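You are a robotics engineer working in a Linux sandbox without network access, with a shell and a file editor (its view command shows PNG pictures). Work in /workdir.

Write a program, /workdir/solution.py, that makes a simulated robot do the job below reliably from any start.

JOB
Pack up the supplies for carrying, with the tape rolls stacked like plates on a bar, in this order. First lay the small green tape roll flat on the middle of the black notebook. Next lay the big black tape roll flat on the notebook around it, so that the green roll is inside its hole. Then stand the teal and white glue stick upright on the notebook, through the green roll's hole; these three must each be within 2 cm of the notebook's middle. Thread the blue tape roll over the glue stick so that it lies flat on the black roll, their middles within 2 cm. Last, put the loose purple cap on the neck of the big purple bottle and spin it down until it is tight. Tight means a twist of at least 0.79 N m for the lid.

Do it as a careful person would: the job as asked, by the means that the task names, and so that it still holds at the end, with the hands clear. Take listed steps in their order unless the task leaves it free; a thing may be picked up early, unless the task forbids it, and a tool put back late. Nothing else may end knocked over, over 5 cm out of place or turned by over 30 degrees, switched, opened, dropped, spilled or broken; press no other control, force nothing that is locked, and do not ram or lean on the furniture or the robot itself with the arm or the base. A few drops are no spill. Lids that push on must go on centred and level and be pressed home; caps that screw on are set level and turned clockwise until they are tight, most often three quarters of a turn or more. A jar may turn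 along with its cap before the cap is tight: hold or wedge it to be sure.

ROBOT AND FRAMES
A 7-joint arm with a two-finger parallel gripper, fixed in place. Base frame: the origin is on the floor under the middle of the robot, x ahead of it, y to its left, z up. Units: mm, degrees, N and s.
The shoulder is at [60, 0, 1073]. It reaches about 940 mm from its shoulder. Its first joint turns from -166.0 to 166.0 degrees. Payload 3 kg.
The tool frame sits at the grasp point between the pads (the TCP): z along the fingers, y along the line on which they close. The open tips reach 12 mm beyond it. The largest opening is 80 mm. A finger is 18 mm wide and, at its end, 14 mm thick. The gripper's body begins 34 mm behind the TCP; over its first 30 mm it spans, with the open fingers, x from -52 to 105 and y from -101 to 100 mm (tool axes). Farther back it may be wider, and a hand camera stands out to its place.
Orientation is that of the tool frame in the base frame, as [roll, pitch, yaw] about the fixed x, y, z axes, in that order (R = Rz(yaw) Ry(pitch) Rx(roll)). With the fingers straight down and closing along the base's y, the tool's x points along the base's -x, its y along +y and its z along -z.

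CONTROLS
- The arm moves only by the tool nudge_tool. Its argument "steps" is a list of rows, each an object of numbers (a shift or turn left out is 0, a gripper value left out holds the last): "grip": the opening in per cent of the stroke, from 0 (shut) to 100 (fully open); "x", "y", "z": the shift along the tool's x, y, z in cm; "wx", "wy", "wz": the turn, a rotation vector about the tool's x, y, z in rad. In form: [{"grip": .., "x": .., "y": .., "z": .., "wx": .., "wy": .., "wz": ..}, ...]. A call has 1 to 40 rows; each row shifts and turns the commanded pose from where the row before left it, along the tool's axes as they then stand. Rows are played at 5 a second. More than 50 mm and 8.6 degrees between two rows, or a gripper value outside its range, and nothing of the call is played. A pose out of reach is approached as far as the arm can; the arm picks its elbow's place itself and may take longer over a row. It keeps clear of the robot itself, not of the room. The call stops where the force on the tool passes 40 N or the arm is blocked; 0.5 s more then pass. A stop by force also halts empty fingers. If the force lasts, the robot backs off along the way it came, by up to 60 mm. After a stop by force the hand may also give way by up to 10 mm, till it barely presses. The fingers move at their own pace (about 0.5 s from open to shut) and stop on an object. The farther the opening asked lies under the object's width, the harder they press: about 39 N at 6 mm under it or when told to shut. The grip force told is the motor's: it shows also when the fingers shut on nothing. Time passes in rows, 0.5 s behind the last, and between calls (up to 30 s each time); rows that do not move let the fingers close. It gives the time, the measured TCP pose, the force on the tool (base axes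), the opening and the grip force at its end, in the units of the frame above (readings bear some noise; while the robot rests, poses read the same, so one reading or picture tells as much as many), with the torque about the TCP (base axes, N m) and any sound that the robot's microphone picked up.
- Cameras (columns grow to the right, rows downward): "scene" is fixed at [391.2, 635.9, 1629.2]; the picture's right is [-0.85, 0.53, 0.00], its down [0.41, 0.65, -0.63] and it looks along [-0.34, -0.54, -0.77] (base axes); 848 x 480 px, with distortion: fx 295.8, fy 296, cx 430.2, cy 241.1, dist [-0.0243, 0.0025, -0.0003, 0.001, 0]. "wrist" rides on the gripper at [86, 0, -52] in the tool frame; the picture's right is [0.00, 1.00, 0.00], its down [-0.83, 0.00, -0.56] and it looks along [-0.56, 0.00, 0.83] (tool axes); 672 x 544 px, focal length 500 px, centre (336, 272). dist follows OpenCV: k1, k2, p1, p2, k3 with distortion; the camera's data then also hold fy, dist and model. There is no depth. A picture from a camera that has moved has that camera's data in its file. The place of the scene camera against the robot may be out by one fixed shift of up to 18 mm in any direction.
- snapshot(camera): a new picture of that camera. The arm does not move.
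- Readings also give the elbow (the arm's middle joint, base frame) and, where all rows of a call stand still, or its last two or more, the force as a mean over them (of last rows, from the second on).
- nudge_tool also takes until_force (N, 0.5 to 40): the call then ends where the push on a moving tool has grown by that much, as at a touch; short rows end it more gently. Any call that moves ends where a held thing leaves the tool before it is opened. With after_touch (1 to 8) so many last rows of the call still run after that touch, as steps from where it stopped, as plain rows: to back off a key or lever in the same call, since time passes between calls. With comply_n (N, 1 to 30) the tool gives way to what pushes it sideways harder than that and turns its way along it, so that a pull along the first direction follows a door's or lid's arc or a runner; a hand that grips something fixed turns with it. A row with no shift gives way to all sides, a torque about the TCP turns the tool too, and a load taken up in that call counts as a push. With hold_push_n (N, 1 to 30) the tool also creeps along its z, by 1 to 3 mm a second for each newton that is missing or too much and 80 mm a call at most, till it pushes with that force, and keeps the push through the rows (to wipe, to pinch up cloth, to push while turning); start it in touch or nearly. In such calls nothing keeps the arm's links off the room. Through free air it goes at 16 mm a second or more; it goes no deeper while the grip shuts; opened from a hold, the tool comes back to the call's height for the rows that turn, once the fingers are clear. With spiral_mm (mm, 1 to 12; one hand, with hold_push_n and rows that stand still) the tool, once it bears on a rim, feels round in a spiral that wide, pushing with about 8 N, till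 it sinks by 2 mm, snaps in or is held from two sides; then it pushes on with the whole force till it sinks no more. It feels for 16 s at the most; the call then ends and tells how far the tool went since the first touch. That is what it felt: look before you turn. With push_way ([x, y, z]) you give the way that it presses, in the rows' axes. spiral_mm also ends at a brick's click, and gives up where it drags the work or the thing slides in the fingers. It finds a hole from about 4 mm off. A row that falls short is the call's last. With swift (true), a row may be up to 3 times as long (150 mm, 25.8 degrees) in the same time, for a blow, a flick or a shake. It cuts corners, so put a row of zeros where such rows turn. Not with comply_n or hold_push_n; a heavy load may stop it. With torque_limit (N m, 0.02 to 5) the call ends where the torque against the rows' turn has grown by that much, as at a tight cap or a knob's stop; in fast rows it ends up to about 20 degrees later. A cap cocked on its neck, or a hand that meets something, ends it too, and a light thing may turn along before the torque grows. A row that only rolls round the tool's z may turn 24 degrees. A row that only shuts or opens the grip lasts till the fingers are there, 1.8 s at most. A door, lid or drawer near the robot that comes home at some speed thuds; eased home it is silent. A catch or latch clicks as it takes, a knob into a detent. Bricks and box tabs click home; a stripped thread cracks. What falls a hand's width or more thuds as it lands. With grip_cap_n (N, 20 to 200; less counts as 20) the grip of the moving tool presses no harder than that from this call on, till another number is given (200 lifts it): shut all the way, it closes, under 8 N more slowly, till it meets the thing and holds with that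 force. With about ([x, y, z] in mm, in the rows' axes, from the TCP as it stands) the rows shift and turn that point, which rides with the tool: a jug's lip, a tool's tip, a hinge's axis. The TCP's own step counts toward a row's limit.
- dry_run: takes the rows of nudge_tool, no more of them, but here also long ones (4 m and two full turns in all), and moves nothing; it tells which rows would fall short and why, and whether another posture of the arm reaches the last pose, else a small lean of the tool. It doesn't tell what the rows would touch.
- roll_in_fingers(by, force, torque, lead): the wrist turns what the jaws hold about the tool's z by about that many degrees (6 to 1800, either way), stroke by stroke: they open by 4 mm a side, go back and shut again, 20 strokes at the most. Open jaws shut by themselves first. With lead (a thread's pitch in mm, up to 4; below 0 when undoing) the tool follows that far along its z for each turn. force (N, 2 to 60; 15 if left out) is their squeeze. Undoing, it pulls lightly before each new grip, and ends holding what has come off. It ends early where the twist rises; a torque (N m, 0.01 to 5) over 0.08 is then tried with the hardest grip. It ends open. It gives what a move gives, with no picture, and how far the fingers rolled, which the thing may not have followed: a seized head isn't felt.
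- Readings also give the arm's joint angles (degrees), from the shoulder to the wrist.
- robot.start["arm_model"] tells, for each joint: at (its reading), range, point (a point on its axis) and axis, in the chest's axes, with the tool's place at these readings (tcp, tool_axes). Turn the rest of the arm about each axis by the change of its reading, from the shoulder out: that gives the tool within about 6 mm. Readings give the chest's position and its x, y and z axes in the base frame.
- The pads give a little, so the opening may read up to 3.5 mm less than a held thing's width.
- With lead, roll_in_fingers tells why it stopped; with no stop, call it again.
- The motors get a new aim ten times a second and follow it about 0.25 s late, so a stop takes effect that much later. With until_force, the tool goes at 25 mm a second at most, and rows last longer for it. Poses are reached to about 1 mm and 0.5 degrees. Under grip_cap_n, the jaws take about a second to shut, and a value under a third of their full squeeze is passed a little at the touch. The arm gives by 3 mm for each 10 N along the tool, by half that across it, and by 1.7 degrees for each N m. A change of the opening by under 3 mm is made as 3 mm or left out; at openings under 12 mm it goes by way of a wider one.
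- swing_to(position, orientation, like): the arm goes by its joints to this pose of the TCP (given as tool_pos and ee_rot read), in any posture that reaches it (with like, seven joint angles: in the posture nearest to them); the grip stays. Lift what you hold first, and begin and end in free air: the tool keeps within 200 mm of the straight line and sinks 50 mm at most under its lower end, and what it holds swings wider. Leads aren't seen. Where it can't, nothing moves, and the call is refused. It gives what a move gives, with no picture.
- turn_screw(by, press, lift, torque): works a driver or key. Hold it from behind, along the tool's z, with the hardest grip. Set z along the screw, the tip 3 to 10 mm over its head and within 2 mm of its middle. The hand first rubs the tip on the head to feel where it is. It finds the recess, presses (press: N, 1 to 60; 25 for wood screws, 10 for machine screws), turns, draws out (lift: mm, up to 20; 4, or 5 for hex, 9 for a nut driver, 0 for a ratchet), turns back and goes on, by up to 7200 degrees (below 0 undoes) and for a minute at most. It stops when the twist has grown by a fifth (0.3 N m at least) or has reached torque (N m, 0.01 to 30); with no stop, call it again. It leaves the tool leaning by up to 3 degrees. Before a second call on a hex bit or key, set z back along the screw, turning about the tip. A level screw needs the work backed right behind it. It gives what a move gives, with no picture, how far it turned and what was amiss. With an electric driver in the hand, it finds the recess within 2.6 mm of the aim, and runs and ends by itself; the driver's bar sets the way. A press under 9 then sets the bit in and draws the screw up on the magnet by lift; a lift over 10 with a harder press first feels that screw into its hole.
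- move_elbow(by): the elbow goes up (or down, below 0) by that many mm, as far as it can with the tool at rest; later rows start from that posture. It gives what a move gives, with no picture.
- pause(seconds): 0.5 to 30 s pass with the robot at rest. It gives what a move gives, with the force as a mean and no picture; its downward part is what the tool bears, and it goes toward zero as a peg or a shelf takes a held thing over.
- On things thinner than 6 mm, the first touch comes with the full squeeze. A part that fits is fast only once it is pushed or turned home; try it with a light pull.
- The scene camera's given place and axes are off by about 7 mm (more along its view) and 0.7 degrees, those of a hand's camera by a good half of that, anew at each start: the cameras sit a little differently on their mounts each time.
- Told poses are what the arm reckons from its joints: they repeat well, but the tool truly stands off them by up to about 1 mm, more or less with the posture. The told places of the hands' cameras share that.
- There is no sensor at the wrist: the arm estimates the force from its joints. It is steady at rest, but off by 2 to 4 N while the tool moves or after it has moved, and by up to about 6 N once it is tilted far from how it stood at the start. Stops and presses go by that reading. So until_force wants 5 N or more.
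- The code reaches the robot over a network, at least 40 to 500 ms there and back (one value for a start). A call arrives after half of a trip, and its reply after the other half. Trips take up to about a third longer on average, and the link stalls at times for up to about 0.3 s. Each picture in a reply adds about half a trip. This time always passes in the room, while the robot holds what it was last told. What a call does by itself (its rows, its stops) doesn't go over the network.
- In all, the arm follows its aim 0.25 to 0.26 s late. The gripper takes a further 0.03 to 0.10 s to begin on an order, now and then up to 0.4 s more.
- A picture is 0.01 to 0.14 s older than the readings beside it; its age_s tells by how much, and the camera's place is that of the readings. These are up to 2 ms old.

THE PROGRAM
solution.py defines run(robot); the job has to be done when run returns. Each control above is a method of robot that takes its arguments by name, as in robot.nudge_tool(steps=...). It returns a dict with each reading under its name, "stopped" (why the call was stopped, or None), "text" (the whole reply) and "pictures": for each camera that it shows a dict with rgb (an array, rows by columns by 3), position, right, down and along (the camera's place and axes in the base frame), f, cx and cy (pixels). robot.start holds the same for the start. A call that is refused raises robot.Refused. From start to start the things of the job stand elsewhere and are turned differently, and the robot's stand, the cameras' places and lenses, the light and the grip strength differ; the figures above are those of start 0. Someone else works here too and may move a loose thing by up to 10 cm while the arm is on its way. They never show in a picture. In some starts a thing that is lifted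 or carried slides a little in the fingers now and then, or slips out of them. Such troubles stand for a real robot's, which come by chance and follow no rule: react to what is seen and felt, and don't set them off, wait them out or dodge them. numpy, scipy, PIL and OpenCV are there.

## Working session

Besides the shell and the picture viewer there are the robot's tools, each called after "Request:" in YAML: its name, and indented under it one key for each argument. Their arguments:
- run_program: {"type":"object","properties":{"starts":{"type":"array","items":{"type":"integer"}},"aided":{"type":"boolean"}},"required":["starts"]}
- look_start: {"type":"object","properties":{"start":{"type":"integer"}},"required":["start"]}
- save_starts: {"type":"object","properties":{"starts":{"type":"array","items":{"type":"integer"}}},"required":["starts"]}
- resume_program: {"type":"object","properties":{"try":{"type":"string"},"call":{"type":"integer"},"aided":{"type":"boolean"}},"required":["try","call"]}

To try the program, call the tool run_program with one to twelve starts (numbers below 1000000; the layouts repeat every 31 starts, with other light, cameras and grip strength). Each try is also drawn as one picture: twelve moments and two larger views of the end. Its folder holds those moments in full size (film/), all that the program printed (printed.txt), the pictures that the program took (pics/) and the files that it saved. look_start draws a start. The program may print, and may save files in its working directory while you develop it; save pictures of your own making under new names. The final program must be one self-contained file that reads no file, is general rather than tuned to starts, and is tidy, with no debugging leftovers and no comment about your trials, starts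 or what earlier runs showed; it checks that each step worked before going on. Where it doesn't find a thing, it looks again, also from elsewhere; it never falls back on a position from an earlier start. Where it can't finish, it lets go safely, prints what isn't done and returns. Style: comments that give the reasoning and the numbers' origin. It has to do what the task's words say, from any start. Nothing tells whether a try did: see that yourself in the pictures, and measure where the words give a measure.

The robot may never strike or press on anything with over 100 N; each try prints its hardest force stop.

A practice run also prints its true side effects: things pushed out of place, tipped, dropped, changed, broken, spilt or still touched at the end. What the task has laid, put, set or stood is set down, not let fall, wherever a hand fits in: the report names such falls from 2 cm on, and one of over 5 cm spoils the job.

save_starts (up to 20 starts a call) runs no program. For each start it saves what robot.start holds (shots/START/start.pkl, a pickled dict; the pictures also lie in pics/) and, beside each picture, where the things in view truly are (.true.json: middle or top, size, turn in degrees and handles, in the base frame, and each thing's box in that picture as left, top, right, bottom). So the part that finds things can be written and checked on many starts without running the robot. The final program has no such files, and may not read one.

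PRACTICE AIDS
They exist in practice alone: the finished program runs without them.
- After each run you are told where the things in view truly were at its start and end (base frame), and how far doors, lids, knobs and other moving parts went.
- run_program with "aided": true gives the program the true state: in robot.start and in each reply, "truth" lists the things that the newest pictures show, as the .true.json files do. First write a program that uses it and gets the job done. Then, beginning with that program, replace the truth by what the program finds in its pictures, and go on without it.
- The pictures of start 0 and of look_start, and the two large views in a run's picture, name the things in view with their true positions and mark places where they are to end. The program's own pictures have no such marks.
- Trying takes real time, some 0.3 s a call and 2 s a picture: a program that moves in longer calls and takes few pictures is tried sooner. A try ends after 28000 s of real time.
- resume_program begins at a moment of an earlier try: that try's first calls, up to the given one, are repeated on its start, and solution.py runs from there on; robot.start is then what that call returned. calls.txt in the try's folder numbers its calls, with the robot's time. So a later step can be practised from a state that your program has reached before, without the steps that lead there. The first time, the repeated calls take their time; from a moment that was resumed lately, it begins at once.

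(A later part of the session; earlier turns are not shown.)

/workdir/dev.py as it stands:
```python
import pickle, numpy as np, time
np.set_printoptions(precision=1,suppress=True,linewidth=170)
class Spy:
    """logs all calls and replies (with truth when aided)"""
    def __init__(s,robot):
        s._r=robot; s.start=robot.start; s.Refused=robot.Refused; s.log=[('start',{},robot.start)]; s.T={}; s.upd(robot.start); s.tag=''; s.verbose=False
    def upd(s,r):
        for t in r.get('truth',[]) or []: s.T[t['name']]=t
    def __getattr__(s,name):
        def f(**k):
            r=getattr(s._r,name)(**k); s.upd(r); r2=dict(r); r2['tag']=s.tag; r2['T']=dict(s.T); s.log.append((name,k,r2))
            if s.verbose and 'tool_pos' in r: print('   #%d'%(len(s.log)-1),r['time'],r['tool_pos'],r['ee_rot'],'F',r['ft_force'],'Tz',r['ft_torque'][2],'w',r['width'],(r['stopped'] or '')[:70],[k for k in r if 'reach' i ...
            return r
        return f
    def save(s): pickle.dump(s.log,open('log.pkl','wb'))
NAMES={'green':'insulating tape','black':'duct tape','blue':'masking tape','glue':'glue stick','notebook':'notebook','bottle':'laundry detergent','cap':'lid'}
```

```bash
cd /workdir; cat src/p4_job.py
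```

```text
# How each thing is taken, in mm: the TCP's distance from its axis and depth under its top, the opening on the way
# down, the width to be expected, and the opening to let go. The big rolls are wider than the hand opens, so they are
# taken by the wall. Depths are as great as the counter, the green roll inside the black one, and the glue stick
# under the palm allow.
Grip = collections.namedtuple('Grip', 'aside depth opening width release')
GRIPS = {'green': Grip(0, 4, 80, 61, 76), 'black': Grip(47.7, 12, 42, 19, 33), 'glue': Grip(0, 25, 60, 24, 40),
         'blue': Grip(47, 5, 40, 17, 24), 'cap': Grip(0, 18, 80, 57, 80)}
STACK = ('green', 'black', 'glue', 'blue')
GUIDES = {'green': 'notebook', 'black': 'green', 'glue': 'green', 'blue': 'glue', 'cap': 'mouth'}   # what each is centred on
HOVER = {'green': 45, 'black': 50, 'glue': 72, 'blue': 72, 'cap': 54}   # 20 mm or more over what it has to pass
WORDS = {'green': 'the green tape roll', 'black': 'the black tape roll', 'glue': 'the glue stick', 'cap': 'the cap',
         'blue': 'the blue tape roll', 'notebook': 'the notebook', 'mouth': 'the bottle'}
PALM = 34.0          # the gripper's body begins this far behind the TCP
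TOUCH = 6.0          # N; the force estimate is off by up to 4 N on the move
STIFFNESS = 3.3      # N per mm along the tool


def as_pose(place):
    return pose_of(place[..., :3, 3], place[..., :3, :3])


def poses_round(place, in_hand):
    """All poses of the hand that put a round thing, held as `in_hand`, at the place."""
    poses = as_pose(place @ place_of(np.zeros(3), turn(np.outer(range(0, 360, 12), UP))) @ np.linalg.inv(in_hand))
    return poses[(poses[:, 3] >= SPIN_RANGE[0]) & (poses[:, 3] <= SPIN_RANGE[1])]


def loaded_balls(name, in_hand):
    """Balls over the closed hand and both rims of what it holds."""
    shape = SHAPES[name]
    rims = np.vstack([circle(12) * (shape.radius - 9) + end * (shape.height / 2 - 9) * UP for end in (-1, 1)])
    return np.vstack([hand_balls(GRIPS[name].width), np.column_stack([apply(in_hand, rims), np.full(len(rims), 10)])])


class Handler:
    """Looks for, takes, carries and sets down the things on the counter."""

    def __init__(self, robot):
        self.robot, self.arm = robot, Arm(robot)
        self.mount_error = np.zeros(3)
        self.bench = None
        self.view = None      # the latest picture
        self.held = None      # the name of the thing in the hand,
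        self.in_hand = None   # its place in the tool frame,
        self.home = None      # and the place that it was taken from
        self.stale = set()    # things that may no longer be where they were last seen

    # Moving

    def go(self, *corners, **options):
        if not self.arm.move(*corners, **options):
            raise Trouble(self.arm.reading['stopped'] or 'a pose was out of reach')

    def balls(self):
        return loaded_balls(self.held, self.in_hand) if self.held else hand_balls(self.arm.width)

    def travel(self, goal):
        def toll(poses):
            """A load may slip, so it is kept low and over the counter."""
            height = np.maximum(poses[:, 2] - self.bench.level - 90, 0)
            return 1 + bool(self.held) * (height / 200 + 5 * (self.bench.overhang(poses) > -20))

        self.go(*plan(self.arm.aim, goal, self.balls(), self.bench.posts([self.held]), toll), step=30)
        self.arm.raise_elbow()

    def feel_down(self, pose, beyond):
        """Lowers the hand to a touch, at most `beyond` mm under the pose; gives how far above the pose that came."""
        if self.arm.move(raised(pose, -beyond), step=4, until_force=TOUCH):
            return None
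        return self.arm.aim[2] - pose[2]

    def gaps(self, poses, balls, skip, rise):
        """The clearance of poses that are entered from `rise` mm straight above. Only fingers and load may come down to the counter."""
        posts = self.bench.posts(skip, floor=False)
        gaps = [clearance(raised(poses, dz), balls, posts) for dz in np.linspace(0, rise, 4)]
        return np.min(gaps + [clearance(poses, hand_balls(0)[:-4], self.bench.posts(skip)[:1]) + 10], 0)

    def easiest(self, poses, gaps):
        """The index of the pose with most room, least tilt and least turning of the wrist."""
        if gaps.max() < -5:   # the posts are some 5 mm fatter than the things that they cover
            raise Trouble('there is no room for the hand')
        tilts = np.abs(poses[:, 4:]) @ [1, 0.4] + 0.2 * np.maximum(poses[:, 5], 0)   # a low camera sees little
        turning = np.abs(poses[:, 3] - self.arm.aim[3]) + np.abs(poses[:, 3] - 20)
        return int(np.argmax(2 * np.minimum(gaps, 10) + np.minimum(gaps, 25) - tilts - 0.02 * turning))

    # Looking

    def picture(self):
        return self.robot.snapshot(camera='wrist')['pictures']['wrist']

    def look(self):
        self.view = View(self.picture(), self.mount_error, finger_corners(self.arm.width))
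        if self.held:
            self.check_load()
            self.view = self.view.without([corners_of(self.held, self.view.tool @ self.in_hand, 4)])
        return self.view

    def check_load(self):
        """Makes sure that the load is still there, and follows it if it has slid down or tipped in the fingers."""
        if abs(self.arm.width - GRIPS[self.held].width) > 5:
            raise Trouble(WORDS[self.held] + ' is not properly in the hand')
        shape, tool = SHAPES.get('held ' + self.held, SHAPES[self.held]), self.view.tool
        place = tool @ self.in_hand
        match = outline_match(self.view, shape, place[None], 2.5, 0.25)[0][0]
        level_axes = turn((azimuth(self.arm.aim) + self.arm.aim[3]) * UP)
        for spread in ([0, 0, 9, 0, 0, 0], [2, 0.5, 8, 6 * bool(GRIPS[self.held].aside), 6, 0]):
            other, fit = refine([self.view], shape, place, spread, (7, 4, 2.5), 0.25, level_axes, tool[:3, 3], 0.01)
            if fit > match + 0.15:   # little of the load is in sight, so only a clearly better fit counts
                place, match = other, fit
        self.in_hand = np.linalg.inv(tool) @ place

    def sweep(self, rings):
        """Pictures from high over the counter, along arcs (radius, bearings) round the robot."""
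        pictures = []
        for radius, bearings in rings:
            for bearing in sorted(bearings, reverse=bool(azimuth(self.arm.aim) > np.mean(bearings))):
                # Some 300 mm over the shoulder, the hand is well above the bottle and sees half a metre of counter.
                self.arm.swing(np.array([*(SHOULDER + radius * heading(bearing))[:2], 1500 - 0.31 * radius, 0, 0, 2]))
                pictures.append(self.picture())
        return pictures

    def views_of(self, pictures):
        return [View(picture, self.mount_error, finger_corners(self.arm.width)) for picture in pictures]

    def survey(self):
        self.arm.grip(STROKE)
        near = self.sweep([(390, range(-55, 96, 25))])
        far = self.sweep([(550, range(-40, 81, 30))])
        self.mount_error = calibrate(near + far, self.arm.width)[0]
        views = self.views_of(near + far)
        bench = Bench(views)
        for rings in ((), [(330, range(-92, 110, 25)), (480, range(-80, 100, 25))]):
            views += self.views_of(self.sweep(rings))
            missing = [WORDS[name] for name in WORDS if not bench.find_afar(name, views)]
            if not missing:
                bench.map_clutter(views)
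                self.bench = bench
                return
        raise Trouble('not found: ' + ', '.join(missing))

    def overlook(self, name, spin):
        """Looks at the surroundings of a thing from 330 mm away, with an empty hand."""
        target = self.bench.places[name][:3, 3]
        poses = np.array([[*target, spin, 0, pitch] for pitch in range(-30, 31, 10)], float)
        poses = pose_of(target - axes_of(poses) @ apply(MOUNT, np.array([[0, 0, 330.0]]))[0], axes_of(poses))
        gaps = clearance(poses, self.balls(), self.bench.posts())
        if gaps.max() < MARGIN:
            return False
        self.travel(poses[self.easiest(poses, gaps)])
        return self.bench.find_near(name, self.look())

    def hunt(self, name):
        """Finds a thing again: from several sides round where it was, then all over the counter."""
        self.stale.add(name)
        if not any(self.overlook(name, spin) for spin in (0, 90, 170, -80)):
            self.travel(np.array([*(SHOULDER + 390 * heading(azimuth(self.arm.aim)))[:2], 1380, 0, 0, 0]))
            if not self.bench.find_afar(name, self.views_of(self.sweep([(360, range(-67, 110, 25)), (550, range(-55, 96, 30))]))):
                raise Trouble('not found: ' + WORDS[name])
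        self.stale.discard(name)

    def viewpoint(self, name, pose):
        """A free pose near the given one from which the named thing is in sight past the load."""
        shifts = np.array([(x, y, z) for x in (40, 0, -40, -80) for y in range(-120, 121, 30) for z in (0, 40, 80, 130)])
        poses = pose_of(pose[:3] + shifts @ turn((azimuth(pose) + pose[3]) * UP).T, np.tile(axes_of(pose), (len(shifts), 1, 1)))
        places = self.view.tool @ np.linalg.inv(tool_place(poses)) @ self.bench.places[name]
        shares = outline_match(self.view, SHAPES[name], places, 10)[1]
        gaps = clearance(poses, self.balls(), self.bench.posts([self.held]))
        scores = (100 * np.minimum(shares, 0.6 if name == 'notebook' else 0.9) - np.abs(shifts) @ [0.08, 0.08, 0.15]
                  + 10 * np.minimum(gaps - MARGIN, 0) - np.maximum(self.bench.overhang(poses), 0))
        return poses[np.argmax(scores)]

    # Taking and setting down

    def goal(self, name):
        """Where the thing is to end. A cap's rim comes to rest 3.5 mm under the mouth."""
        guide = self.bench.places[GUIDES[name]][:3, 3]
        foot = guide[2] - 3.5 if name == 'cap' else self.bench.level + SUPPORTS[3 if name == 'blue' else 1]
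        return place_of([*guide[:2], foot + SHAPES[name].height / 2])

    def placings(self, name, in_hand, home=None):
        """The poses that put the thing at its goal, or else at `home`, with their clearances."""
        skip = (name,) if home is not None else (name, 'mouth') if name == 'cap' else STACK[:STACK.index(name) + 1]
        # The blue roll goes down 9 mm off centre, which leaves the finger in its hole room beside the glue stick.
        aside = 9 * np.sign(np.linalg.inv(in_hand)[1, 3]) * (name == 'blue' and home is None)
        poses = poses_round(self.goal(name) if home is None else home, in_hand @ place_of([0, -aside, 0]))
        return poses, self.gaps(poses, loaded_balls(name, in_hand), skip, HOVER[name])

    def placing(self, home=None):
        poses, gaps = self.placings(self.held, self.in_hand, home)
        return poses[self.easiest(poses, gaps)]

    def choose_grasp(self, name, rise):
        """The pose from which to take a thing. The hand keeps its pitch, so that must suit the goal as well."""
        grip, poses, gaps = GRIPS[name], [], []
        for pitch in range(-28, 29, 4):
            for aside in {grip.aside, -grip.aside}:
                in_hand = np.linalg.inv(place_of([0, aside, SHAPES[name].height / 2 - grip.depth], turn([0, pitch, 0]) @ DOWN))
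                poses.append(poses_round(self.bench.places[name], in_hand))
                here = self.gaps(poses[-1], hand_balls(grip.opening), (name,), rise)
                gaps.append(np.minimum(here, self.placings(name, in_hand)[1].max()))
        poses = np.vstack(poses)
        return poses[self.easiest(poses, np.concatenate(gaps))]

    def approach(self, name):
        """Brings the open fingers just over a thing; gives the grasp, or None if the thing is not where it was."""
        grip, place = GRIPS[name], self.bench.places[name]
        low = grip.depth + TIP + 15
        # The way there ends with the tips above the small things, wherever those may stand by now.
        high = max(low + 30, self.bench.level + 125 - (place[2, 3] + SHAPES[name].height / 2 - grip.depth))
        grasp = self.choose_grasp(name, high)
        relative = np.linalg.inv(place) @ tool_place(grasp)
        self.arm.grip(grip.opening)
        self.travel(raised(grasp, high))
        for height in (high, low):
            self.go(raised(grasp, height), step=25)
            seen = self.bench.find_near(name, self.look())
            now = self.bench.places[name]
            if not seen or np.linalg.norm(now[:3, 3] - place[:3, 3]) > 20 or abs(tilt_of(now) - tilt_of(place)) > 10:
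                self.go(raised(grasp, high))
                if not seen:
                    self.hunt(name)
                return None
            grasp = as_pose(now @ relative)
        self.go(raised(grasp, low))
        return grasp

    def take(self, name):
        """Grips a thing and lifts it clear of where it stood."""
        for _ in range(4):
            grasp = self.approach(name)
            if grasp is not None:
                break
        else:
            raise Trouble(WORDS[name] + ' is never where it was just seen')
        self.stale.add(name)
        self.go(grasp, step=5, until_force=8)
        self.arm.grip(0)
        place = self.bench.places[name]
        if abs(self.arm.width - GRIPS[name].width) > 5:
            raise Trouble('the fingers missed ' + WORDS[name])
        self.held, self.in_hand = name, np.linalg.inv(tool_place(self.arm.measured())) @ place
        self.home = place_of([*place[:2, 3], place[2, 3]])
        gripped = self.in_hand
        self.go(raised(grasp, 30), step=10)
        self.look()
        if np.linalg.norm((self.in_hand - gripped)[:3, 3]) > 0.4 * (GRIPS[name].depth + TIP):
            raise Trouble(WORDS[name] + ' slid in the fingers')
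        if place[2, 3] > self.bench.resting_level(name) + 7:   # out of the stack, it must clear the rest first
            self.go(raised(grasp, HOVER[name]), step=10)

    def let_go(self):
        """Opens the fingers round the thing just set down and draws them out upward."""
        name, self.held = self.held, None
        self.bench.places[name] = tool_place(self.arm.aim) @ self.in_hand
        self.arm.grip(GRIPS[name].release)
        self.go(raised(self.arm.aim, GRIPS[name].depth + TIP + 15), step=10)

    def bring(self):
        """Carries the load until it hovers over its goal, seen afresh; gives the pose that sets it down."""
        name, guide = self.held, GUIDES[self.held]
        for extra in (0, 60, 120):
            before = self.bench.places[guide]
            self.travel(self.viewpoint(guide, raised(self.placing(), HOVER[name] + extra)))
            if self.bench.find_near(guide, self.look()) and flat_distance(before[:3, 3], self.bench.places[guide][:3, 3]) < 20:
                break
        else:
            self.stale.add(guide)
            raise Trouble(WORDS[guide] + ' is not where it was')
        before = self.bench.places[guide]
        self.travel(raised(self.placing(), HOVER[name]))
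        self.look()
        # Where the load does not hide it, the guide is measured once more from here.
        if self.bench.share_in_sight(guide, self.view) > 0.5 and not (
                self.bench.find_near(guide, self.view) and flat_distance(before[:3, 3], self.bench.places[guide][:3, 3]) < 20):
            self.stale.add(guide)
            raise Trouble(WORDS[guide] + ' is not where it was')
        pose = self.placing()
        self.go(raised(pose, HOVER[name]))
        return pose

    def put_back(self):
        """Sets the load down where it was taken from."""
        pose = self.placing(self.home)
        if flat_distance(pose, self.arm.aim) > 10:
            self.travel(raised(pose, HOVER[self.held]))
        self.go(np.array([*pose[:2], self.arm.aim[2], *pose[3:]]))
        self.feel_down(pose, 15)
        self.let_go()
```

```bash
cd /workdir; cat src/p5_run.py; cat src/dev_tail.py; cat devlog.py; cat score.py; cat replay.py
```

```text
ROUNDS = 10   # of rocking the bottle; the cap's gain levels off after about so many


class Job(Handler):
    """The steps of the job, each checked before the next."""

    def __init__(self, robot):
        super().__init__(robot)
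        self.capped = self.tight = False

    def in_place(self, name):
        """Flat, at its height and near the middle, a thing can only be round or inside the others as it should.

        The job allows 20 mm; the green roll gets less, since the others are centred on it."""
        place, middle = self.bench.places[name], self.bench.places['black' if name == 'blue' else 'notebook']
        return (tilt_of(place) < 6 and abs(place[2, 3] - self.goal(name)[2, 3]) < 7
                and flat_distance(place[:3, 3], middle[:3, 3]) < (12 if name == 'green' else 18))

    def set_down(self, name):
        """Takes a thing to its goal, and lets go only once it is felt to stand at the right height."""
        self.take(name)
        for _ in range(3):
            pose = self.bring()
            if name in STACK and not all(map(self.in_place, STACK[:STACK.index(name)])):
                raise Trouble('the stack has been disturbed')
            height = self.feel_down(pose, 15)
            if name == 'cap' and height is not None and height > 20:
                height = self.feel_round(pose)
            if self.arm.width < 5:
                break
            if height is not None and height < 8:
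                return self.let_go()
            self.go(raised(pose, HOVER[name]), step=10)
        raise Trouble(WORDS[name] + ' does not go down to its place')

    def stack(self, name):
        self.set_down(name)
        self.go(raised(self.arm.aim, 45))
        if not self.bench.find_near(name, self.look()):
            self.hunt(name)
        self.stale.discard(name)
        if not self.in_place(name):
            raise Trouble(WORDS[name] + ' did not come to lie in its place')

    # The cap

    def feel_round(self, pose):
        """The cap has just 1 mm of play on the neck, so from the rim it is felt home; gives its height over the pose."""
        self.arm.play([{}] * 3, hold_push_n=8, spiral_mm=6, push_way=(axes_of(pose).T @ -UP).tolist())
        self.arm.aim = self.arm.measured()
        return self.arm.aim[2] - pose[2]

    def cap_pose(self, height, spins):
        """The least leaning pose on the bottle's axis, `height` mm over the mouth, from which the hand can turn to these spins."""
        point = self.bench.places['mouth'][:3, 3] + height * UP
        for lean in range(0, 33, 2):
            poses = np.array([[*point, spin, 0, -lean] for spin in spins], float)
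            if clearance(poses, hand_balls(STROKE)[:-4], self.bench.posts(('cap', 'mouth'))).min() >= MARGIN:
                return np.array([*point, 0, 0, -lean])
        raise Trouble('the bottle is out of reach')

    def press(self, force):
        """Moves the commanded pose up or down until the hand bears on the cap with this force."""
        for _ in range(6):
            missing = force - self.arm.reading['ft_force'][2]
            if abs(missing) < 1:
                break
            self.arm.move(raised(self.arm.aim, -np.clip(0.9 * missing / STIFFNESS, -12, 5)), step=2)

    def spin_to(self, above, spin, **options):
        return self.arm.move(np.array([*above[:2], self.arm.aim[2], spin, *above[4:]]), **options)

    def grip_cap(self, above, spin):
        """Takes the cap with the palm on its top: the palm carries the push and leaves the pads' friction for the twist."""
        self.arm.grip(STROKE)
        self.go(np.array([*above[:3], *self.arm.aim[3:]]), step=10)
        self.go(np.array([*above[:3], spin, *above[4:]]))
        height = self.feel_down(self.arm.aim, 30)
        self.arm.grip(0)
        if height is None or abs(self.arm.width - GRIPS['cap'].width) > 3:
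            self.capped = False
            self.stale |= {'cap', 'mouth'}
            raise Trouble('the cap is not on the bottle')

    def screw_down(self):
        """Turns the cap clockwise, stroke by stroke, till it is tight.

        The one hand cannot hold the bottle too, so it presses the bottle onto the counter, which then holds about
        0.014 N m for each newton of push and of its own 17 N."""
        top = SHAPES['cap'].height - 3.5
        self.travel(self.cap_pose(top + TIP + 20, [0]))
        above = self.cap_pose(top - PALM + 16, (-28, 28))
        span = 28 if above[5] else 45   # a leaning hand sweeps its wrist round, and soon runs out of reach
        self.go(above, step=10)
        for _ in range(int(400 / span)):   # two full turns and more
            self.grip_cap(above, span)
            self.press(20)
            # Free running takes 0.1 N m, and the bottle holds 0.5 N m under this push.
            if not self.spin_to(above, -span, torque_limit=0.35) and self.tighten(above):
                self.tight = True
                break
        self.arm.grip(STROKE)
        self.go(above, self.cap_pose(top + TIP + 20, [0]), step=10)
        if not self.tight:
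            raise Trouble('the cap does not get tight')

    def tighten(self, above):
        """Tightens a cap that has reached its seat; tells whether the twist is there."""
        self.grip_cap(above, 6)
        force = 32.5   # calls stop at 40 N, and the estimate runs up to 6 N high in swift rows
        self.press(force)
        self.spin_to(above, -18)
        if self.arm.reading['ft_torque'][2] < 0.5:
            return False
        # The bottle now slides at about 0.7 N m. It is rocked: back from rest, and at once sharply clockwise.
        # Its inertia adds to the twist at each sharp turn, and the cap keeps what it gains, up to 1 N m or so.
        axis = np.radians(axes_of(self.arm.aim).T @ UP)
        rows = [dict(zip(('wx', 'wy', 'wz'), map(float, angle * axis))) for angle in (25.5, -25.5, 0)]
        rounds = 0
        for _ in range(2 * ROUNDS):
            self.press(force)
            if self.arm.play(rows * 13, swift=True):
                rounds += 1
            else:
                force -= 1
                self.arm.aim = self.arm.measured()
                self.spin_to(above, -18)
            if rounds == ROUNDS:
                break
        self.press(0)
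        self.spin_to(above, -6)   # unpressed, the bottle follows back to how it stood
        return rounds == ROUNDS

    # The whole

    def work(self):
        if self.bench is None:
            self.survey()
        for name in sorted(self.stale):
            self.hunt(name)
        for name in STACK:
            if not self.in_place(name):
                self.stack(name)
        if not self.capped:
            self.set_down('cap')
            self.stale.discard('cap')
            self.capped = True
        if not self.tight:
            self.screw_down()

    def recover(self):
        """Frees the hand after a trouble: a load is put back, and the fingers leave upward."""
        if self.held and self.arm.width > 5:
            try:
                return self.put_back()
            except Trouble:
                if self.held and self.arm.width > 5:
                    self.feel_down(self.arm.aim, 300)
                    return self.let_go()
        if self.held:   # it has dropped, so the search begins under the hand
            below = (tool_place(self.arm.aim) @ self.in_hand)[:2, 3]
            self.bench.places[self.held], self.held = place_of([*below, self.bench.resting_level(self.held)]), None
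        else:
            self.arm.grip(self.arm.width + 10)
        self.arm.move(raised(self.arm.aim, 70), step=15)

    def undone(self):
        steps = [f'{WORDS[name]} is not in its place' for name in STACK
                 if self.bench is None or name in self.stale or not self.in_place(name)]
        return steps + ['the cap is not screwed on tight'] * (not self.tight)


def run(robot):
    job = Job(robot)
    for _ in range(12):
        try:
            job.work()
            break
        except Trouble as trouble:
            print('Trouble:', trouble)
        try:
            job.recover()
        except Trouble as trouble:
            print('Trouble:', trouble)
    print('Not done: ' + '; '.join(job.undone()) if job.undone() else 'Done.')


# ---- development only: logging
import sys; sys.path.insert(0,'/workdir')
import devlog; run=devlog.instrument(globals())
import numpy as np, pickle, functools, time, traceback
from dev import Spy, NAMES
np.set_printoptions(precision=1,suppress=True,linewidth=170)
def instrument(G):
    run0=G['run']; S={}
    def L(*a): print('%4d %6.1f'%(len(S['spy'].log)-1,S['job'].arm.reading['time']),*a,file=S['f'],flush=True)
    def truth(k):
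        t=S['spy'].T.get(NAMES['bottle' if k=='mouth' else k])
        if not t: return None
        c=np.array(t['centre'],float)
        if k=='mouth': c[2]+=111.5
        return c,t['tilt']
    def wrap(cls,name,after=None,before=None):
        if not hasattr(cls,name): return
        f=getattr(cls,name)
        def g(self,*a,**k):
            if before: before(self,*a,**k)
            try: r=f(self,*a,**k)
            except G['Trouble'] as e:
                if not getattr(e,'told',0): e.told=1; L('TROUBLE in',name,str(e)[:110])
                raise
            if after: after(self,r,*a,**k)
            return r
        setattr(cls,name,g)
    B,H,J=G['Bench'],G['Handler'],G['Job']
    def found(b,r,name,view):
        p=b.places.get(name); t=truth(name)
        m=G['outline_match'](b.unhidden(view,name,p[:3,3]),G['SHAPES'][name],p[None],1.5,.4) if r and not isinstance(view,list) else [[0],[0]]
        L('  see',name,r,*([p[:3,3],'tilt %.0f m %.2f sh %.2f lvl %.1f'%(G['tilt_of'](p),m[0][0],m[1][0],b.level)] if r else []),*(['err',p[:3,3]-t[0],'ttilt',t[1]] if t and r else [t] if t else []))
    wrap(B,'find_near',found); wrap(B,'find_afar',found)
    def load(h,r):
        p=h.view.tool@h.in_hand; t=truth(h.held); L('  load',h.held,h.in_hand[:3,3],'tilt %.0f w %.1f'%(G['tilt_of'](p),h.arm.width),*(['err',p[:3,3]-t[0],'ttilt',t[1]] if t else []))
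    wrap(H,'check_load',load)
    def elbow(h): return 'elbow %.0f'%np.cross(G['heading'](G['azimuth'](h.arm.aim)),np.array(h.arm.reading['elbow'])-G['SHOULDER'])[2]
    wrap(H,'travel',lambda h,r,g:L('travel',g,elbow(h)))
    wrap(H,'sweep',lambda h,r,g:L('sweep',len(r),elbow(h),h.arm.reading['joint angles']))
    wrap(H,'survey',lambda h,r:L('survey',h.mount_error,h.bench.level))
    def ez(h,r,p,g): S['gap']=g[r]
    wrap(H,'easiest',ez)
    wrap(H,'choose_grasp',lambda h,r,n,*a:L('grasp',n,r,'gap %.0f'%S['gap']))
    wrap(H,'bring',lambda h,r:L('place',h.held,r,'gap %.0f'%S['gap']))
    wrap(H,'feel_down',lambda h,r,*a,**k:L('touch',r if r is None else round(r,1),'z %.1f'%h.arm.aim[2],h.arm.reading['ft_force']))
    for n in ('take','hunt','put_back','let_go','stand_up'): wrap(H,n,before=lambda h,*a,n=n:(L(n.upper(),*[x for x in a if isinstance(x,str)]),setattr(S['spy'],'tag',n+' '+' '.join(x for x in a if isinstance(x,str)))))
    for n in ('recover','screw_down','tighten','work','stack','set_down'): wrap(J,n,before=lambda h,*a,n=n:L(n.upper()) if n in('recover','screw_down','tighten') else 0)
    def cap(h,r,*a,**k):
        R=h.arm.reading; T=S['spy'].T; d=T.get(NAMES['bottle']); l=T.get('lid')
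        L('  cap',sys._getframe(1).f_locals.get('name',''),h.arm.measured(),'F',R['ft_force'],'Tz',R['ft_torque'][2],'w',R['width'],*(['B',d['centre'][:2],d['yaw'],d['tilt'],'lid',l['centre'][2],l['tilt'],'rel',(d['yaw']-l['yaw'])%360] if d and l else []),(R['stopped'] or '')[:50])
    import sys
    for n in ('grip_cap','press','spin_to','feel_round'): wrap(J,n,cap)
    wrap(J,'__init__',lambda j,r,*a:S.update(job=j))
    def run(robot):
        S['spy']=Spy(robot); S['f']=open('trace.txt','w')
        try: run0(S['spy'])
        finally: S['spy'].save()
    return run
"""score.py runs... : one line per run from log/trace (aided) """
import sys,pickle,glob,re,numpy as np
for d in sys.argv[1:]:
    try: t=open(d+'/trace.txt').read()
    except: print(d,'no trace'); continue
    rels=[float(x) for x in re.findall(r'cap (?:grip_cap|press|spin_to).* rel ([\d.]+)',t)]
    past=(rels[-1]-rels[0]-240+180)%360-180 if rels else None
    tr=re.findall(r'^ *(\d+) .*TROUBLE in (.*)',t,re.M)
    print(d,'past seat',past,'|',open(d+'/printed.txt').read().strip().split('\n')[-1][:80],'|',[(a,b[:60]) for a,b in tr])
import pickle,glob,sys,numpy as np
sys.path.insert(0,'/workdir')
np.set_printoptions(precision=1,suppress=True,linewidth=170)
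class Stop(Exception): pass
class Fake:
    class Refused(Exception): pass
    def __init__(s,run,until=10**9):
        s.L=pickle.load(open(run+'/log.pkl','rb')); s.start=s.L[0][2]; s.i=0; s.until=until
    def __getattr__(s,name):
        def f(**k):
            if s.i>=s.until or s.i+1>=len(s.L): raise Stop()
            n,kk,r=s.L[s.i+1]
            if n!=name:
                if name=='swing_to': raise s.Refused()
                raise Stop('diverged at %d: %s vs %s'%(s.i+1,name,n))
            s.i+=1; return r
        return f
def load(run=None):
    G={}; src=open(run+'/solution.py').read().split('# ---- development only')[0] if run else ''.join(open(f).read() for f in sorted(glob.glob('/workdir/src/p[0-9]_*.py')))
    exec(src,G); return G
def upto(G,run,until):
    """replays the run; gives the job as it stands when it makes call until+1"""
    r=Fake(run,until); S={}; i0=G['Job'].__init__
    def init(j,rb): i0(j,rb); S['job']=j
    G['Job'].__init__=init
    try: G['run'](r)
    except Stop as e: print('stopped',r.i,e)
    G['Job'].__init__=i0
    return S['job'],r
```

```bash
cd /workdir; cat capx.py; cat dev.py; ls runs | tail -30; nproc; free -g
```

```text
import sys; sys.path.insert(0,'/workdir')
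from dev import *
exec(open('/workdir/src/p1_motion.py').read())
np.set_printoptions(precision=2,suppress=True,linewidth=170)
class X:
    def __init__(s,robot): s.r=Spy(robot); s.arm=Arm(s.r)
    def rel(s): return (s.r.T['laundry detergent']['yaw']-s.r.T['lid']['yaw'])%360
    def tell(s,t=''):
        R=s.arm.reading; m=s.arm.measured(); d=s.r.T['laundry detergent']
        print(t,'cmd %.1f lag %.2f'%(s.arm.aim[3],m[3]-s.arm.aim[3]),'tilt',m[4:],'F',R['ft_force'],'T',R['ft_torque'],'B',d['centre'][:2],d['yaw'],d['tilt'],'rel',s.rel(),(R['stopped'] or '')[:48])
    def press(s,force):
        for _ in range(6):
            missing=force-s.arm.reading['ft_force'][2]
            if abs(missing)<.7: break
            s.arm.move(raised(s.arm.aim,-np.clip(.9*missing/3.3,-12,5)),step=2)
    def spin(s,a,**k): return s.arm.move(np.array([*s.arm.aim[:3],a,*s.arm.aim[4:]]),**k)
    def fine(s,n=8):
        v=[]
        for i in range(n): s.spin(s.arm.aim[3]+1.37); v.append(s.rel())
        return np.mean(v)
    def ready(s,F=34):
        a=s.arm; a.grip(80); q=a.aim.copy(); q[3:]=[20,0,0]
        a.move(q); a.move(raised(q,-20),step=4,until_force=6); s.z=a.aim[2]; a.grip(0); s.press(F); s.spin(-18); s.tell('slow')
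    def rock(s,cyc,F,calls,tag=''):
        a=s.arm; rows=[dict(wz=float(-np.radians(w)),z=float(dz/10)) for w,dz in cyc]*(40//len(cyc)); out=[]
        for c in range(calls):
            s.press(F); ok=a.play(rows,swift=True); out.append('%d%s'%(s.rel(),'' if ok else '!'+a.reading['stopped'][38:50]))
            if not ok: a.aim=a.measured(); s.spin(-18)
        s.tell(tag+' '+' '.join(out)); s.press(0); s.spin(-18); print('   fine',s.fine()); s.spin(-18)
import pickle, numpy as np, time
np.set_printoptions(precision=1,suppress=True,linewidth=170)
class Spy:
    """logs all calls and replies (with truth when aided)"""
    def __init__(s,robot):
        s._r=robot; s.start=robot.start; s.Refused=robot.Refused; s.log=[('start',{},robot.start)]; s.T={}; s.upd(robot.start); s.tag=''; s.verbose=False
    def upd(s,r):
        for t in r.get('truth',[]) or []: s.T[t['name']]=t
    def __getattr__(s,name):
        def f(**k):
            r=getattr(s._r,name)(**k); s.upd(r); r2=dict(r); r2['tag']=s.tag; r2['T']=dict(s.T); s.log.append((name,k,r2))
            if s.verbose and 'tool_pos' in r: print('   #%d'%(len(s.log)-1),r['time'],r['tool_pos'],r['ee_rot'],'F',r['ft_force'],'Tz',r['ft_torque'][2],'w',r['width'],(r['stopped'] or '')[:70],[k for k in r if 'reach' in k or 'sound' in k or 'hear' in k] or '')
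            return r
        return f
    def save(s): pickle.dump(s.log,open('log.pkl','wb'))
NAMES={'green':'insulating tape','black':'duct tape','blue':'masking tape','glue':'glue stick','notebook':'notebook','bottle':'laundry detergent','cap':'lid'}
019_start2
019_start24
019_start3
019_start4
019_start5
019_start7
019_start8
020_start6
021_start6
022_start6
023_start6
024_start6
025_start6
026_start6
027_start6
028_start6
029_start6
030_start6
031_start6
032_start6
033_start6
034_start6
035_start6
036_start0
036_start1
036_start13
036_start19
036_start3
036_start4
037_start6
2
               total        used        free      shared  buff/cache   available
Mem:               3           0           3           0           0           3
Swap:              0           0           0
```

```bash
cd /workdir; ls runs/037_start6 runs/037_start6/pics | head -60; cat runs/037_start6/solution.py | tail -40; cat runs/037_start6/printed.txt | tail -40
```

```text
runs/037_start6:
calls.txt
film
film.png
log.pkl
pics
printed.txt
solution.py

runs/037_start6/pics:
030_wrist.json
030_wrist.png
032_wrist.json
032_wrist.png
034_wrist.json
034_wrist.png
037_wrist.json
037_wrist.png
039_wrist.json
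039_wrist.png
041_wrist.json
041_wrist.png
044_wrist.json
044_wrist.png
046_wrist.json
046_wrist.png
048_wrist.json
048_wrist.png
051_wrist.json
051_wrist.png
053_wrist.json
053_wrist.png
055_wrist.json
055_wrist.png
058_wrist.json
058_wrist.png
060_wrist.json
060_wrist.png
062_wrist.json
062_wrist.png
065_wrist.json
065_wrist.png
067_wrist.json
067_wrist.png
069_wrist.json
069_wrist.png
072_wrist.json
072_wrist.png
078_wrist.json
078_wrist.png
080_wrist.json
080_wrist.png
083_wrist.json
083_wrist.png
085_wrist.json
085_wrist.png
088_wrist.json
088_wrist.png
090_wrist.json
090_wrist.png
exec(open('/workdir/capx.py').read())
def run(robot):
    x=X(robot); a=x.arm; a.grip(80); q=a.aim.copy(); q[3:]=[20,0,0]
    a.move(q); a.move(raised(q,-20),step=4,until_force=6); a.move(raised(a.aim,2)); 
    for s in range(-90,181,15): x.spin(s); x.r.snapshot(camera='wrist')
    x.spin(0); a.move(raised(a.aim,65))
    for s in range(-90,181,45): x.spin(s); x.r.snapshot(camera='wrist')
    x.r.save()
```

```bash
cd /workdir; python3 - <<'E'
import cv2,glob,numpy as np
fs=sorted(glob.glob('runs/037_start6/pics/*.png'))
ims=[cv2.resize(cv2.imread(f),(336,272)) for f in fs[:20]]
while len(ims)%5: ims.append(np.zeros_like(ims[0]))
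cv2.imwrite('tmp.png',np.vstack([np.hstack(ims[i:i+5]) for i in range(0,len(ims),5)]))
E
```

```text
(no output)
```

View /workdir/tmp.png

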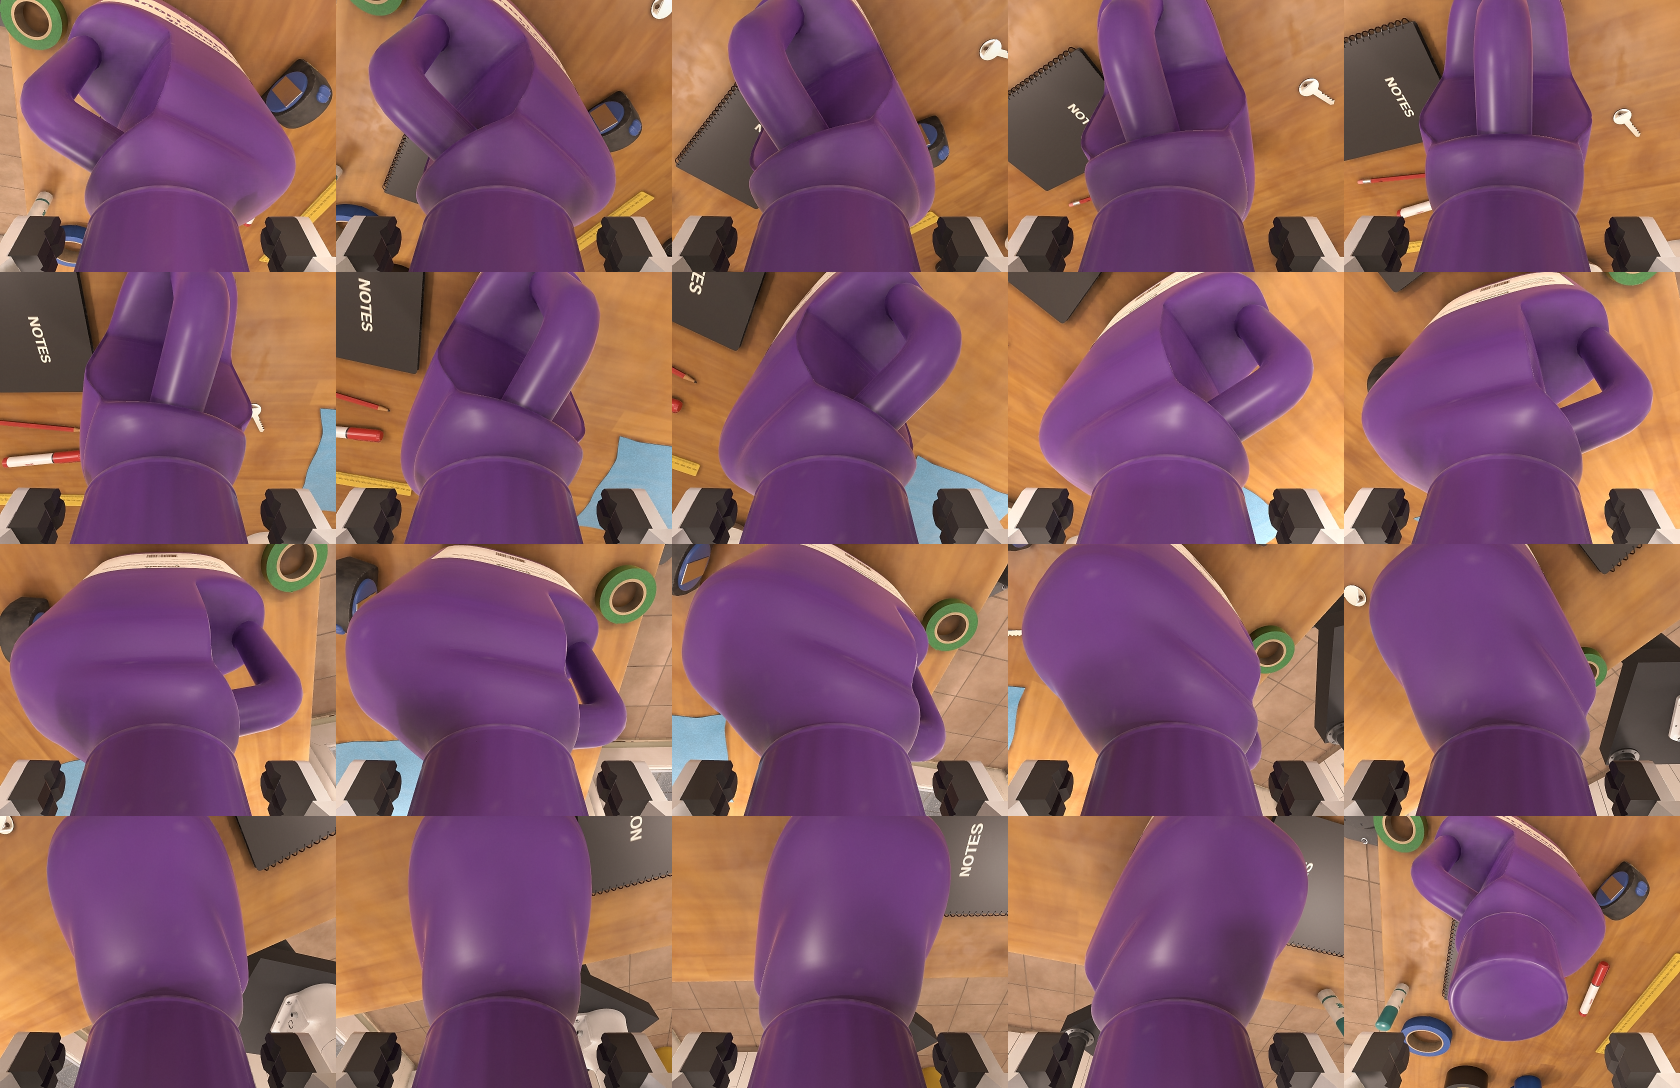

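```bash
cd /workdir; python3 score.py runs/036_*; for s in 1 3 19; do echo == $s; grep -n -B9 -A8 TROUBLE runs/036_start$s/trace.txt | cut -c1-190 | head -70; done
```

```text
runs/036_start0 past seat 24.0 | Done. | []
runs/036_start1 past seat 21.0 | Done. | [('90', 'travel stopped in row 5: the held thing left the tool; the c'), ('105', 'take the glue stick slid in the fingers'), ('152', 'travel stopped in row 14: the held thing left the tool; the ')]
runs/036_start13 past seat 21.0 | Done. | []
runs/036_start19 past seat 21.0 | Done. | [('79', 'set_down the black tape roll does not go down to its place')]
runs/036_start3 past seat 23.0 | Done. | [('98', 'take stopped in row 3: the held thing left the tool; the com')]
runs/036_start4 past seat 19.0 | Done. | []
== 1
48-  73  112.0 touch 2.1 z 961.9 [3.1, 2.2, -0.3]
49-  73  112.0 LET_GO
50-  77  115.7   see black True [467.  358.8 947.6] tilt 0 m 0.86 sh 0.69 lvl 910.6 err [1.  1.8 0.6] ttilt 0
51-  77  115.7 TAKE glue
52-  77  115.7 grasp glue [525.6 196.6 981.8 -22.9   0.    0. ] gap 50
53-  80  120.5 travel [ 525.6  196.6 1063.8  -22.9    0.     0. ] elbow -45
54-  82  121.4   see glue True [526.2 197.  959.1] tilt 0 m 0.88 sh 1.00 lvl 910.6 err [0.2 2.  1.1] ttilt 0
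55-  84  123.0   see glue True [525.8 196.7 959.1] tilt 0 m 0.90 sh 1.00 lvl 910.6 err [-0.2  1.7  1.1] ttilt 0
56-  89  130.0   load glue [-0.2 -0.3 23.2] tilt 0 w 24.1 err [-0.6  1.6  0.4] ttilt 0
57:  90  132.4 TROUBLE in travel stopped in row 5: the held thing left the tool; the commanded pose is now the measured one
58-  90  132.4 RECOVER
59-  91  134.1 HUNT glue
60-  93  136.9 travel [ 438.7  239.9 1179.5    0.     0.     0. ] elbow -68
61-  94  136.9   see glue True [525.6 242.1 959.1] tilt 0 m 0.87 sh 1.00 lvl 910.6 err [-0.4  1.1  1.1] ttilt 0
62-  94  136.9 TAKE glue
63-  94  136.9 grasp glue [525.6 242.1 982.6   8.5   0.    0. ] gap 28
64-  96  141.0 travel [ 525.6  242.1 1064.6    8.5    0.     0. ] elbow -14
65-  98  141.9   see glue True [525.2 242.  959.1] tilt 0 m 0.88 sh 1.00 lvl 910.6 err [-0.8  1.   1.1] ttilt 0
66- 100  143.5   see glue True [524.9 241.8 959.1] tilt 0 m 0.88 sh 1.00 lvl 910.6 err [-1.1  0.8  1.1] ttilt 0
67- 105  150.3   load glue [ 0.2  0.3 40.6] tilt 0 w 23.8 err [ 0.2  1.3 -0.5] ttilt 1
68: 105  150.3 TROUBLE in take the glue stick slid in the fingers
69- 105  150.3 RECOVER
70- 105  150.3 PUT_BACK
71- 107  153.4 touch -0.6 z 999.0 [1.0, 0.2, 1.9]
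72- 107  153.4 LET_GO
73- 109  156.3 HUNT glue
74- 111  159.7 travel [ 436.3  196.2 1178.8    0.     0.     0. ] elbow -42
75- 112  159.7   see glue True [524.2 243.1 959.1] tilt 0 m 0.86 sh 1.00 lvl 910.6 err [0.2 1.1 1.1] ttilt 0
76- 112  159.7 TAKE glue
--
97- 136  194.1 touch 0.2 z 996.9 [-0.1, -0.9, 3.0]
98- 136  194.1 LET_GO
99- 140  198.2   see glue True [461.4 357.3 972.1] tilt 0 m 0.60 sh 1.00 lvl 910.6 err [-0.6  0.3  1.1] ttilt 0
100- 140  198.2 TAKE blue
101- 140  198.2 grasp blue [798.7  75.  929.8  18.2   0.    0. ] gap 46
102- 142  204.2 travel [ 798.7   75.  1035.6   18.2    0.     0. ] elbow 32
103- 144  205.1   see blue True [817.8  31.9 923. ] tilt 0 m 1.00 sh 1.00 lvl 910.5 err [0.8 1.9 1. ] ttilt 0
104- 146  206.7   see blue True [817.9  31.8 923. ] tilt 0 m 1.00 sh 0.64 lvl 910.5 err [0.9 1.8 1. ] ttilt 0
105- 151  212.4   load blue [ -0.9 -46.    8.5] tilt 1 w 16.2 err [-0.2  1.5  0.2] ttilt 0
106: 152  216.9 TROUBLE in travel stopped in row 14: the held thing left the tool; the commanded pose is now the measured one
107- 152  216.9 RECOVER
108- 153  218.6 HUNT blue
109- 154  220.8 travel [ 477.   258.1 1143.4    0.     0.     0. ] elbow -9
110- 155  220.8   see blue True [590.8 275.2 922.9] tilt 0 m 0.97 sh 1.00 lvl 910.4 err [-0.2  1.2  0.9] ttilt 0
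111- 155  220.8 TAKE blue
112- 155  220.8 grasp blue [609.9 232.3 930.4   1.1   0.    0. ] gap 34
113- 157  225.2 travel [ 609.9  232.3 1035.4    1.1    0.     0. ] elbow 9
114- 159  226.1   see blue True [590.7 275.5 923. ] tilt 0 m 0.99 sh 1.00 lvl 910.5 err [-0.3  1.5  1. ] ttilt 0
== 3
56-  83  150.8 place glue [405.2 373.7 995.1  24.8  -0.   -0. ] gap 69
57-  84  155.8 touch -0.1 z 995.0 [-1.7, 1.2, 0.0]
58-  84  155.8 LET_GO
59-  88  160.5   see glue True [404.9 373.  970.9] tilt 0 m 0.57 sh 1.00 lvl 909.4 err [-0.1  0.  -0.1] ttilt 0
60-  88  160.5 TAKE blue
61-  88  160.5 grasp blue [583.1 141.5 928.1  20.9   0.    0. ] gap 46
62-  90  166.3 travel [ 583.1  141.5 1034.4   20.9    0.     0. ] elbow 3
63-  92  167.5   see blue True [608.9 100.5 922. ] tilt 0 m 1.00 sh 1.00 lvl 909.5 err [-0.1  0.5 -0. ] ttilt 0
64-  94  169.8   see blue True [609.5 100.4 922. ] tilt 0 m 1.00 sh 0.57 lvl 909.5 err [ 0.5  0.4 -0. ] ttilt 0
65:  98  177.5 TROUBLE in take stopped in row 3: the held thing left the tool; the commanded pose is now the measured one
66-  98  177.5 RECOVER
67-  99  179.4 HUNT blue
68- 100  181.9 travel [ 511.3   82.4 1142.4    0.     0.     0. ] elbow -42
69- 101  181.9   see blue True [607.9 103.8 922.1] tilt 0 m 0.96 sh 1.00 lvl 909.6 err [-0.1  1.8  0.1] ttilt 0
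70- 101  181.9 TAKE blue
71- 101  181.9 grasp blue [617.7  57.8 929.6   6.1   0.    0. ] gap 47
72- 103  187.1 travel [ 617.7   57.8 1034.6    6.1    0.     0. ] elbow 11
73- 105  188.2   see blue True [608.3 103.4 922.6] tilt 0 m 1.00 sh 1.00 lvl 910.1 err [0.3 1.4 0.6] ttilt 0
== 19
47-  70   95.3 place black [611.3 317.8 960.4  17.7   2.  -29.7] gap 29
48-  71   97.6 touch 23.4 z 983.8 [-0.6, 0.0, -3.1]
49-  73  100.8 travel [ 544.8  378.5 1010.4    9.7    2.   -29.7] elbow 0
50-  74  100.8   load black [ 8.7 47.2 12.7] tilt 1 w 18.0 err [-4.1 -2.8 -3.2] ttilt 10
51-  74  100.8   see green True [575.  348.3 932.1] tilt 0 m 0.95 sh 0.97 lvl 909.6 err [0.  0.3 0.1] ttilt 0
52-  75  103.0 travel [ 611.4  317.4 1010.4   17.7    2.   -29.7] elbow -1
53-  76  103.0   load black [ 8.7 47.2 12.7] tilt 0 w 18.0 err [-4.4 -2.8 -2.4] ttilt 10
54-  77  103.9 place black [611.4 317.4 960.4  17.7   2.  -29.7] gap 29
55-  78  106.3 touch 23.1 z 983.5 [-2.2, -1.5, -2.0]
56:  79  107.4 TROUBLE in set_down the black tape roll does not go down to its place
57-  79  107.4 RECOVER
58-  79  107.4 PUT_BACK
59-  81  111.3 travel [845.9 315.3 997.4 -34.2   2.  -29.7] elbow 50
60-  83  115.4 touch 6.8 z 954.2 [-0.6, -2.2, 0.1]
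61-  83  115.4 LET_GO
62-  85  117.7 HUNT black
63-  86  120.3 travel [ 730.8  306.9 1140.3    0.    -0.   -10. ] elbow 11
64-  87  120.3   see black True [857.3 364.6 932.7] tilt 0 m 0.78 sh 1.00 lvl 908.7 err [-1.7  0.6 -1.3] ttilt 0
```

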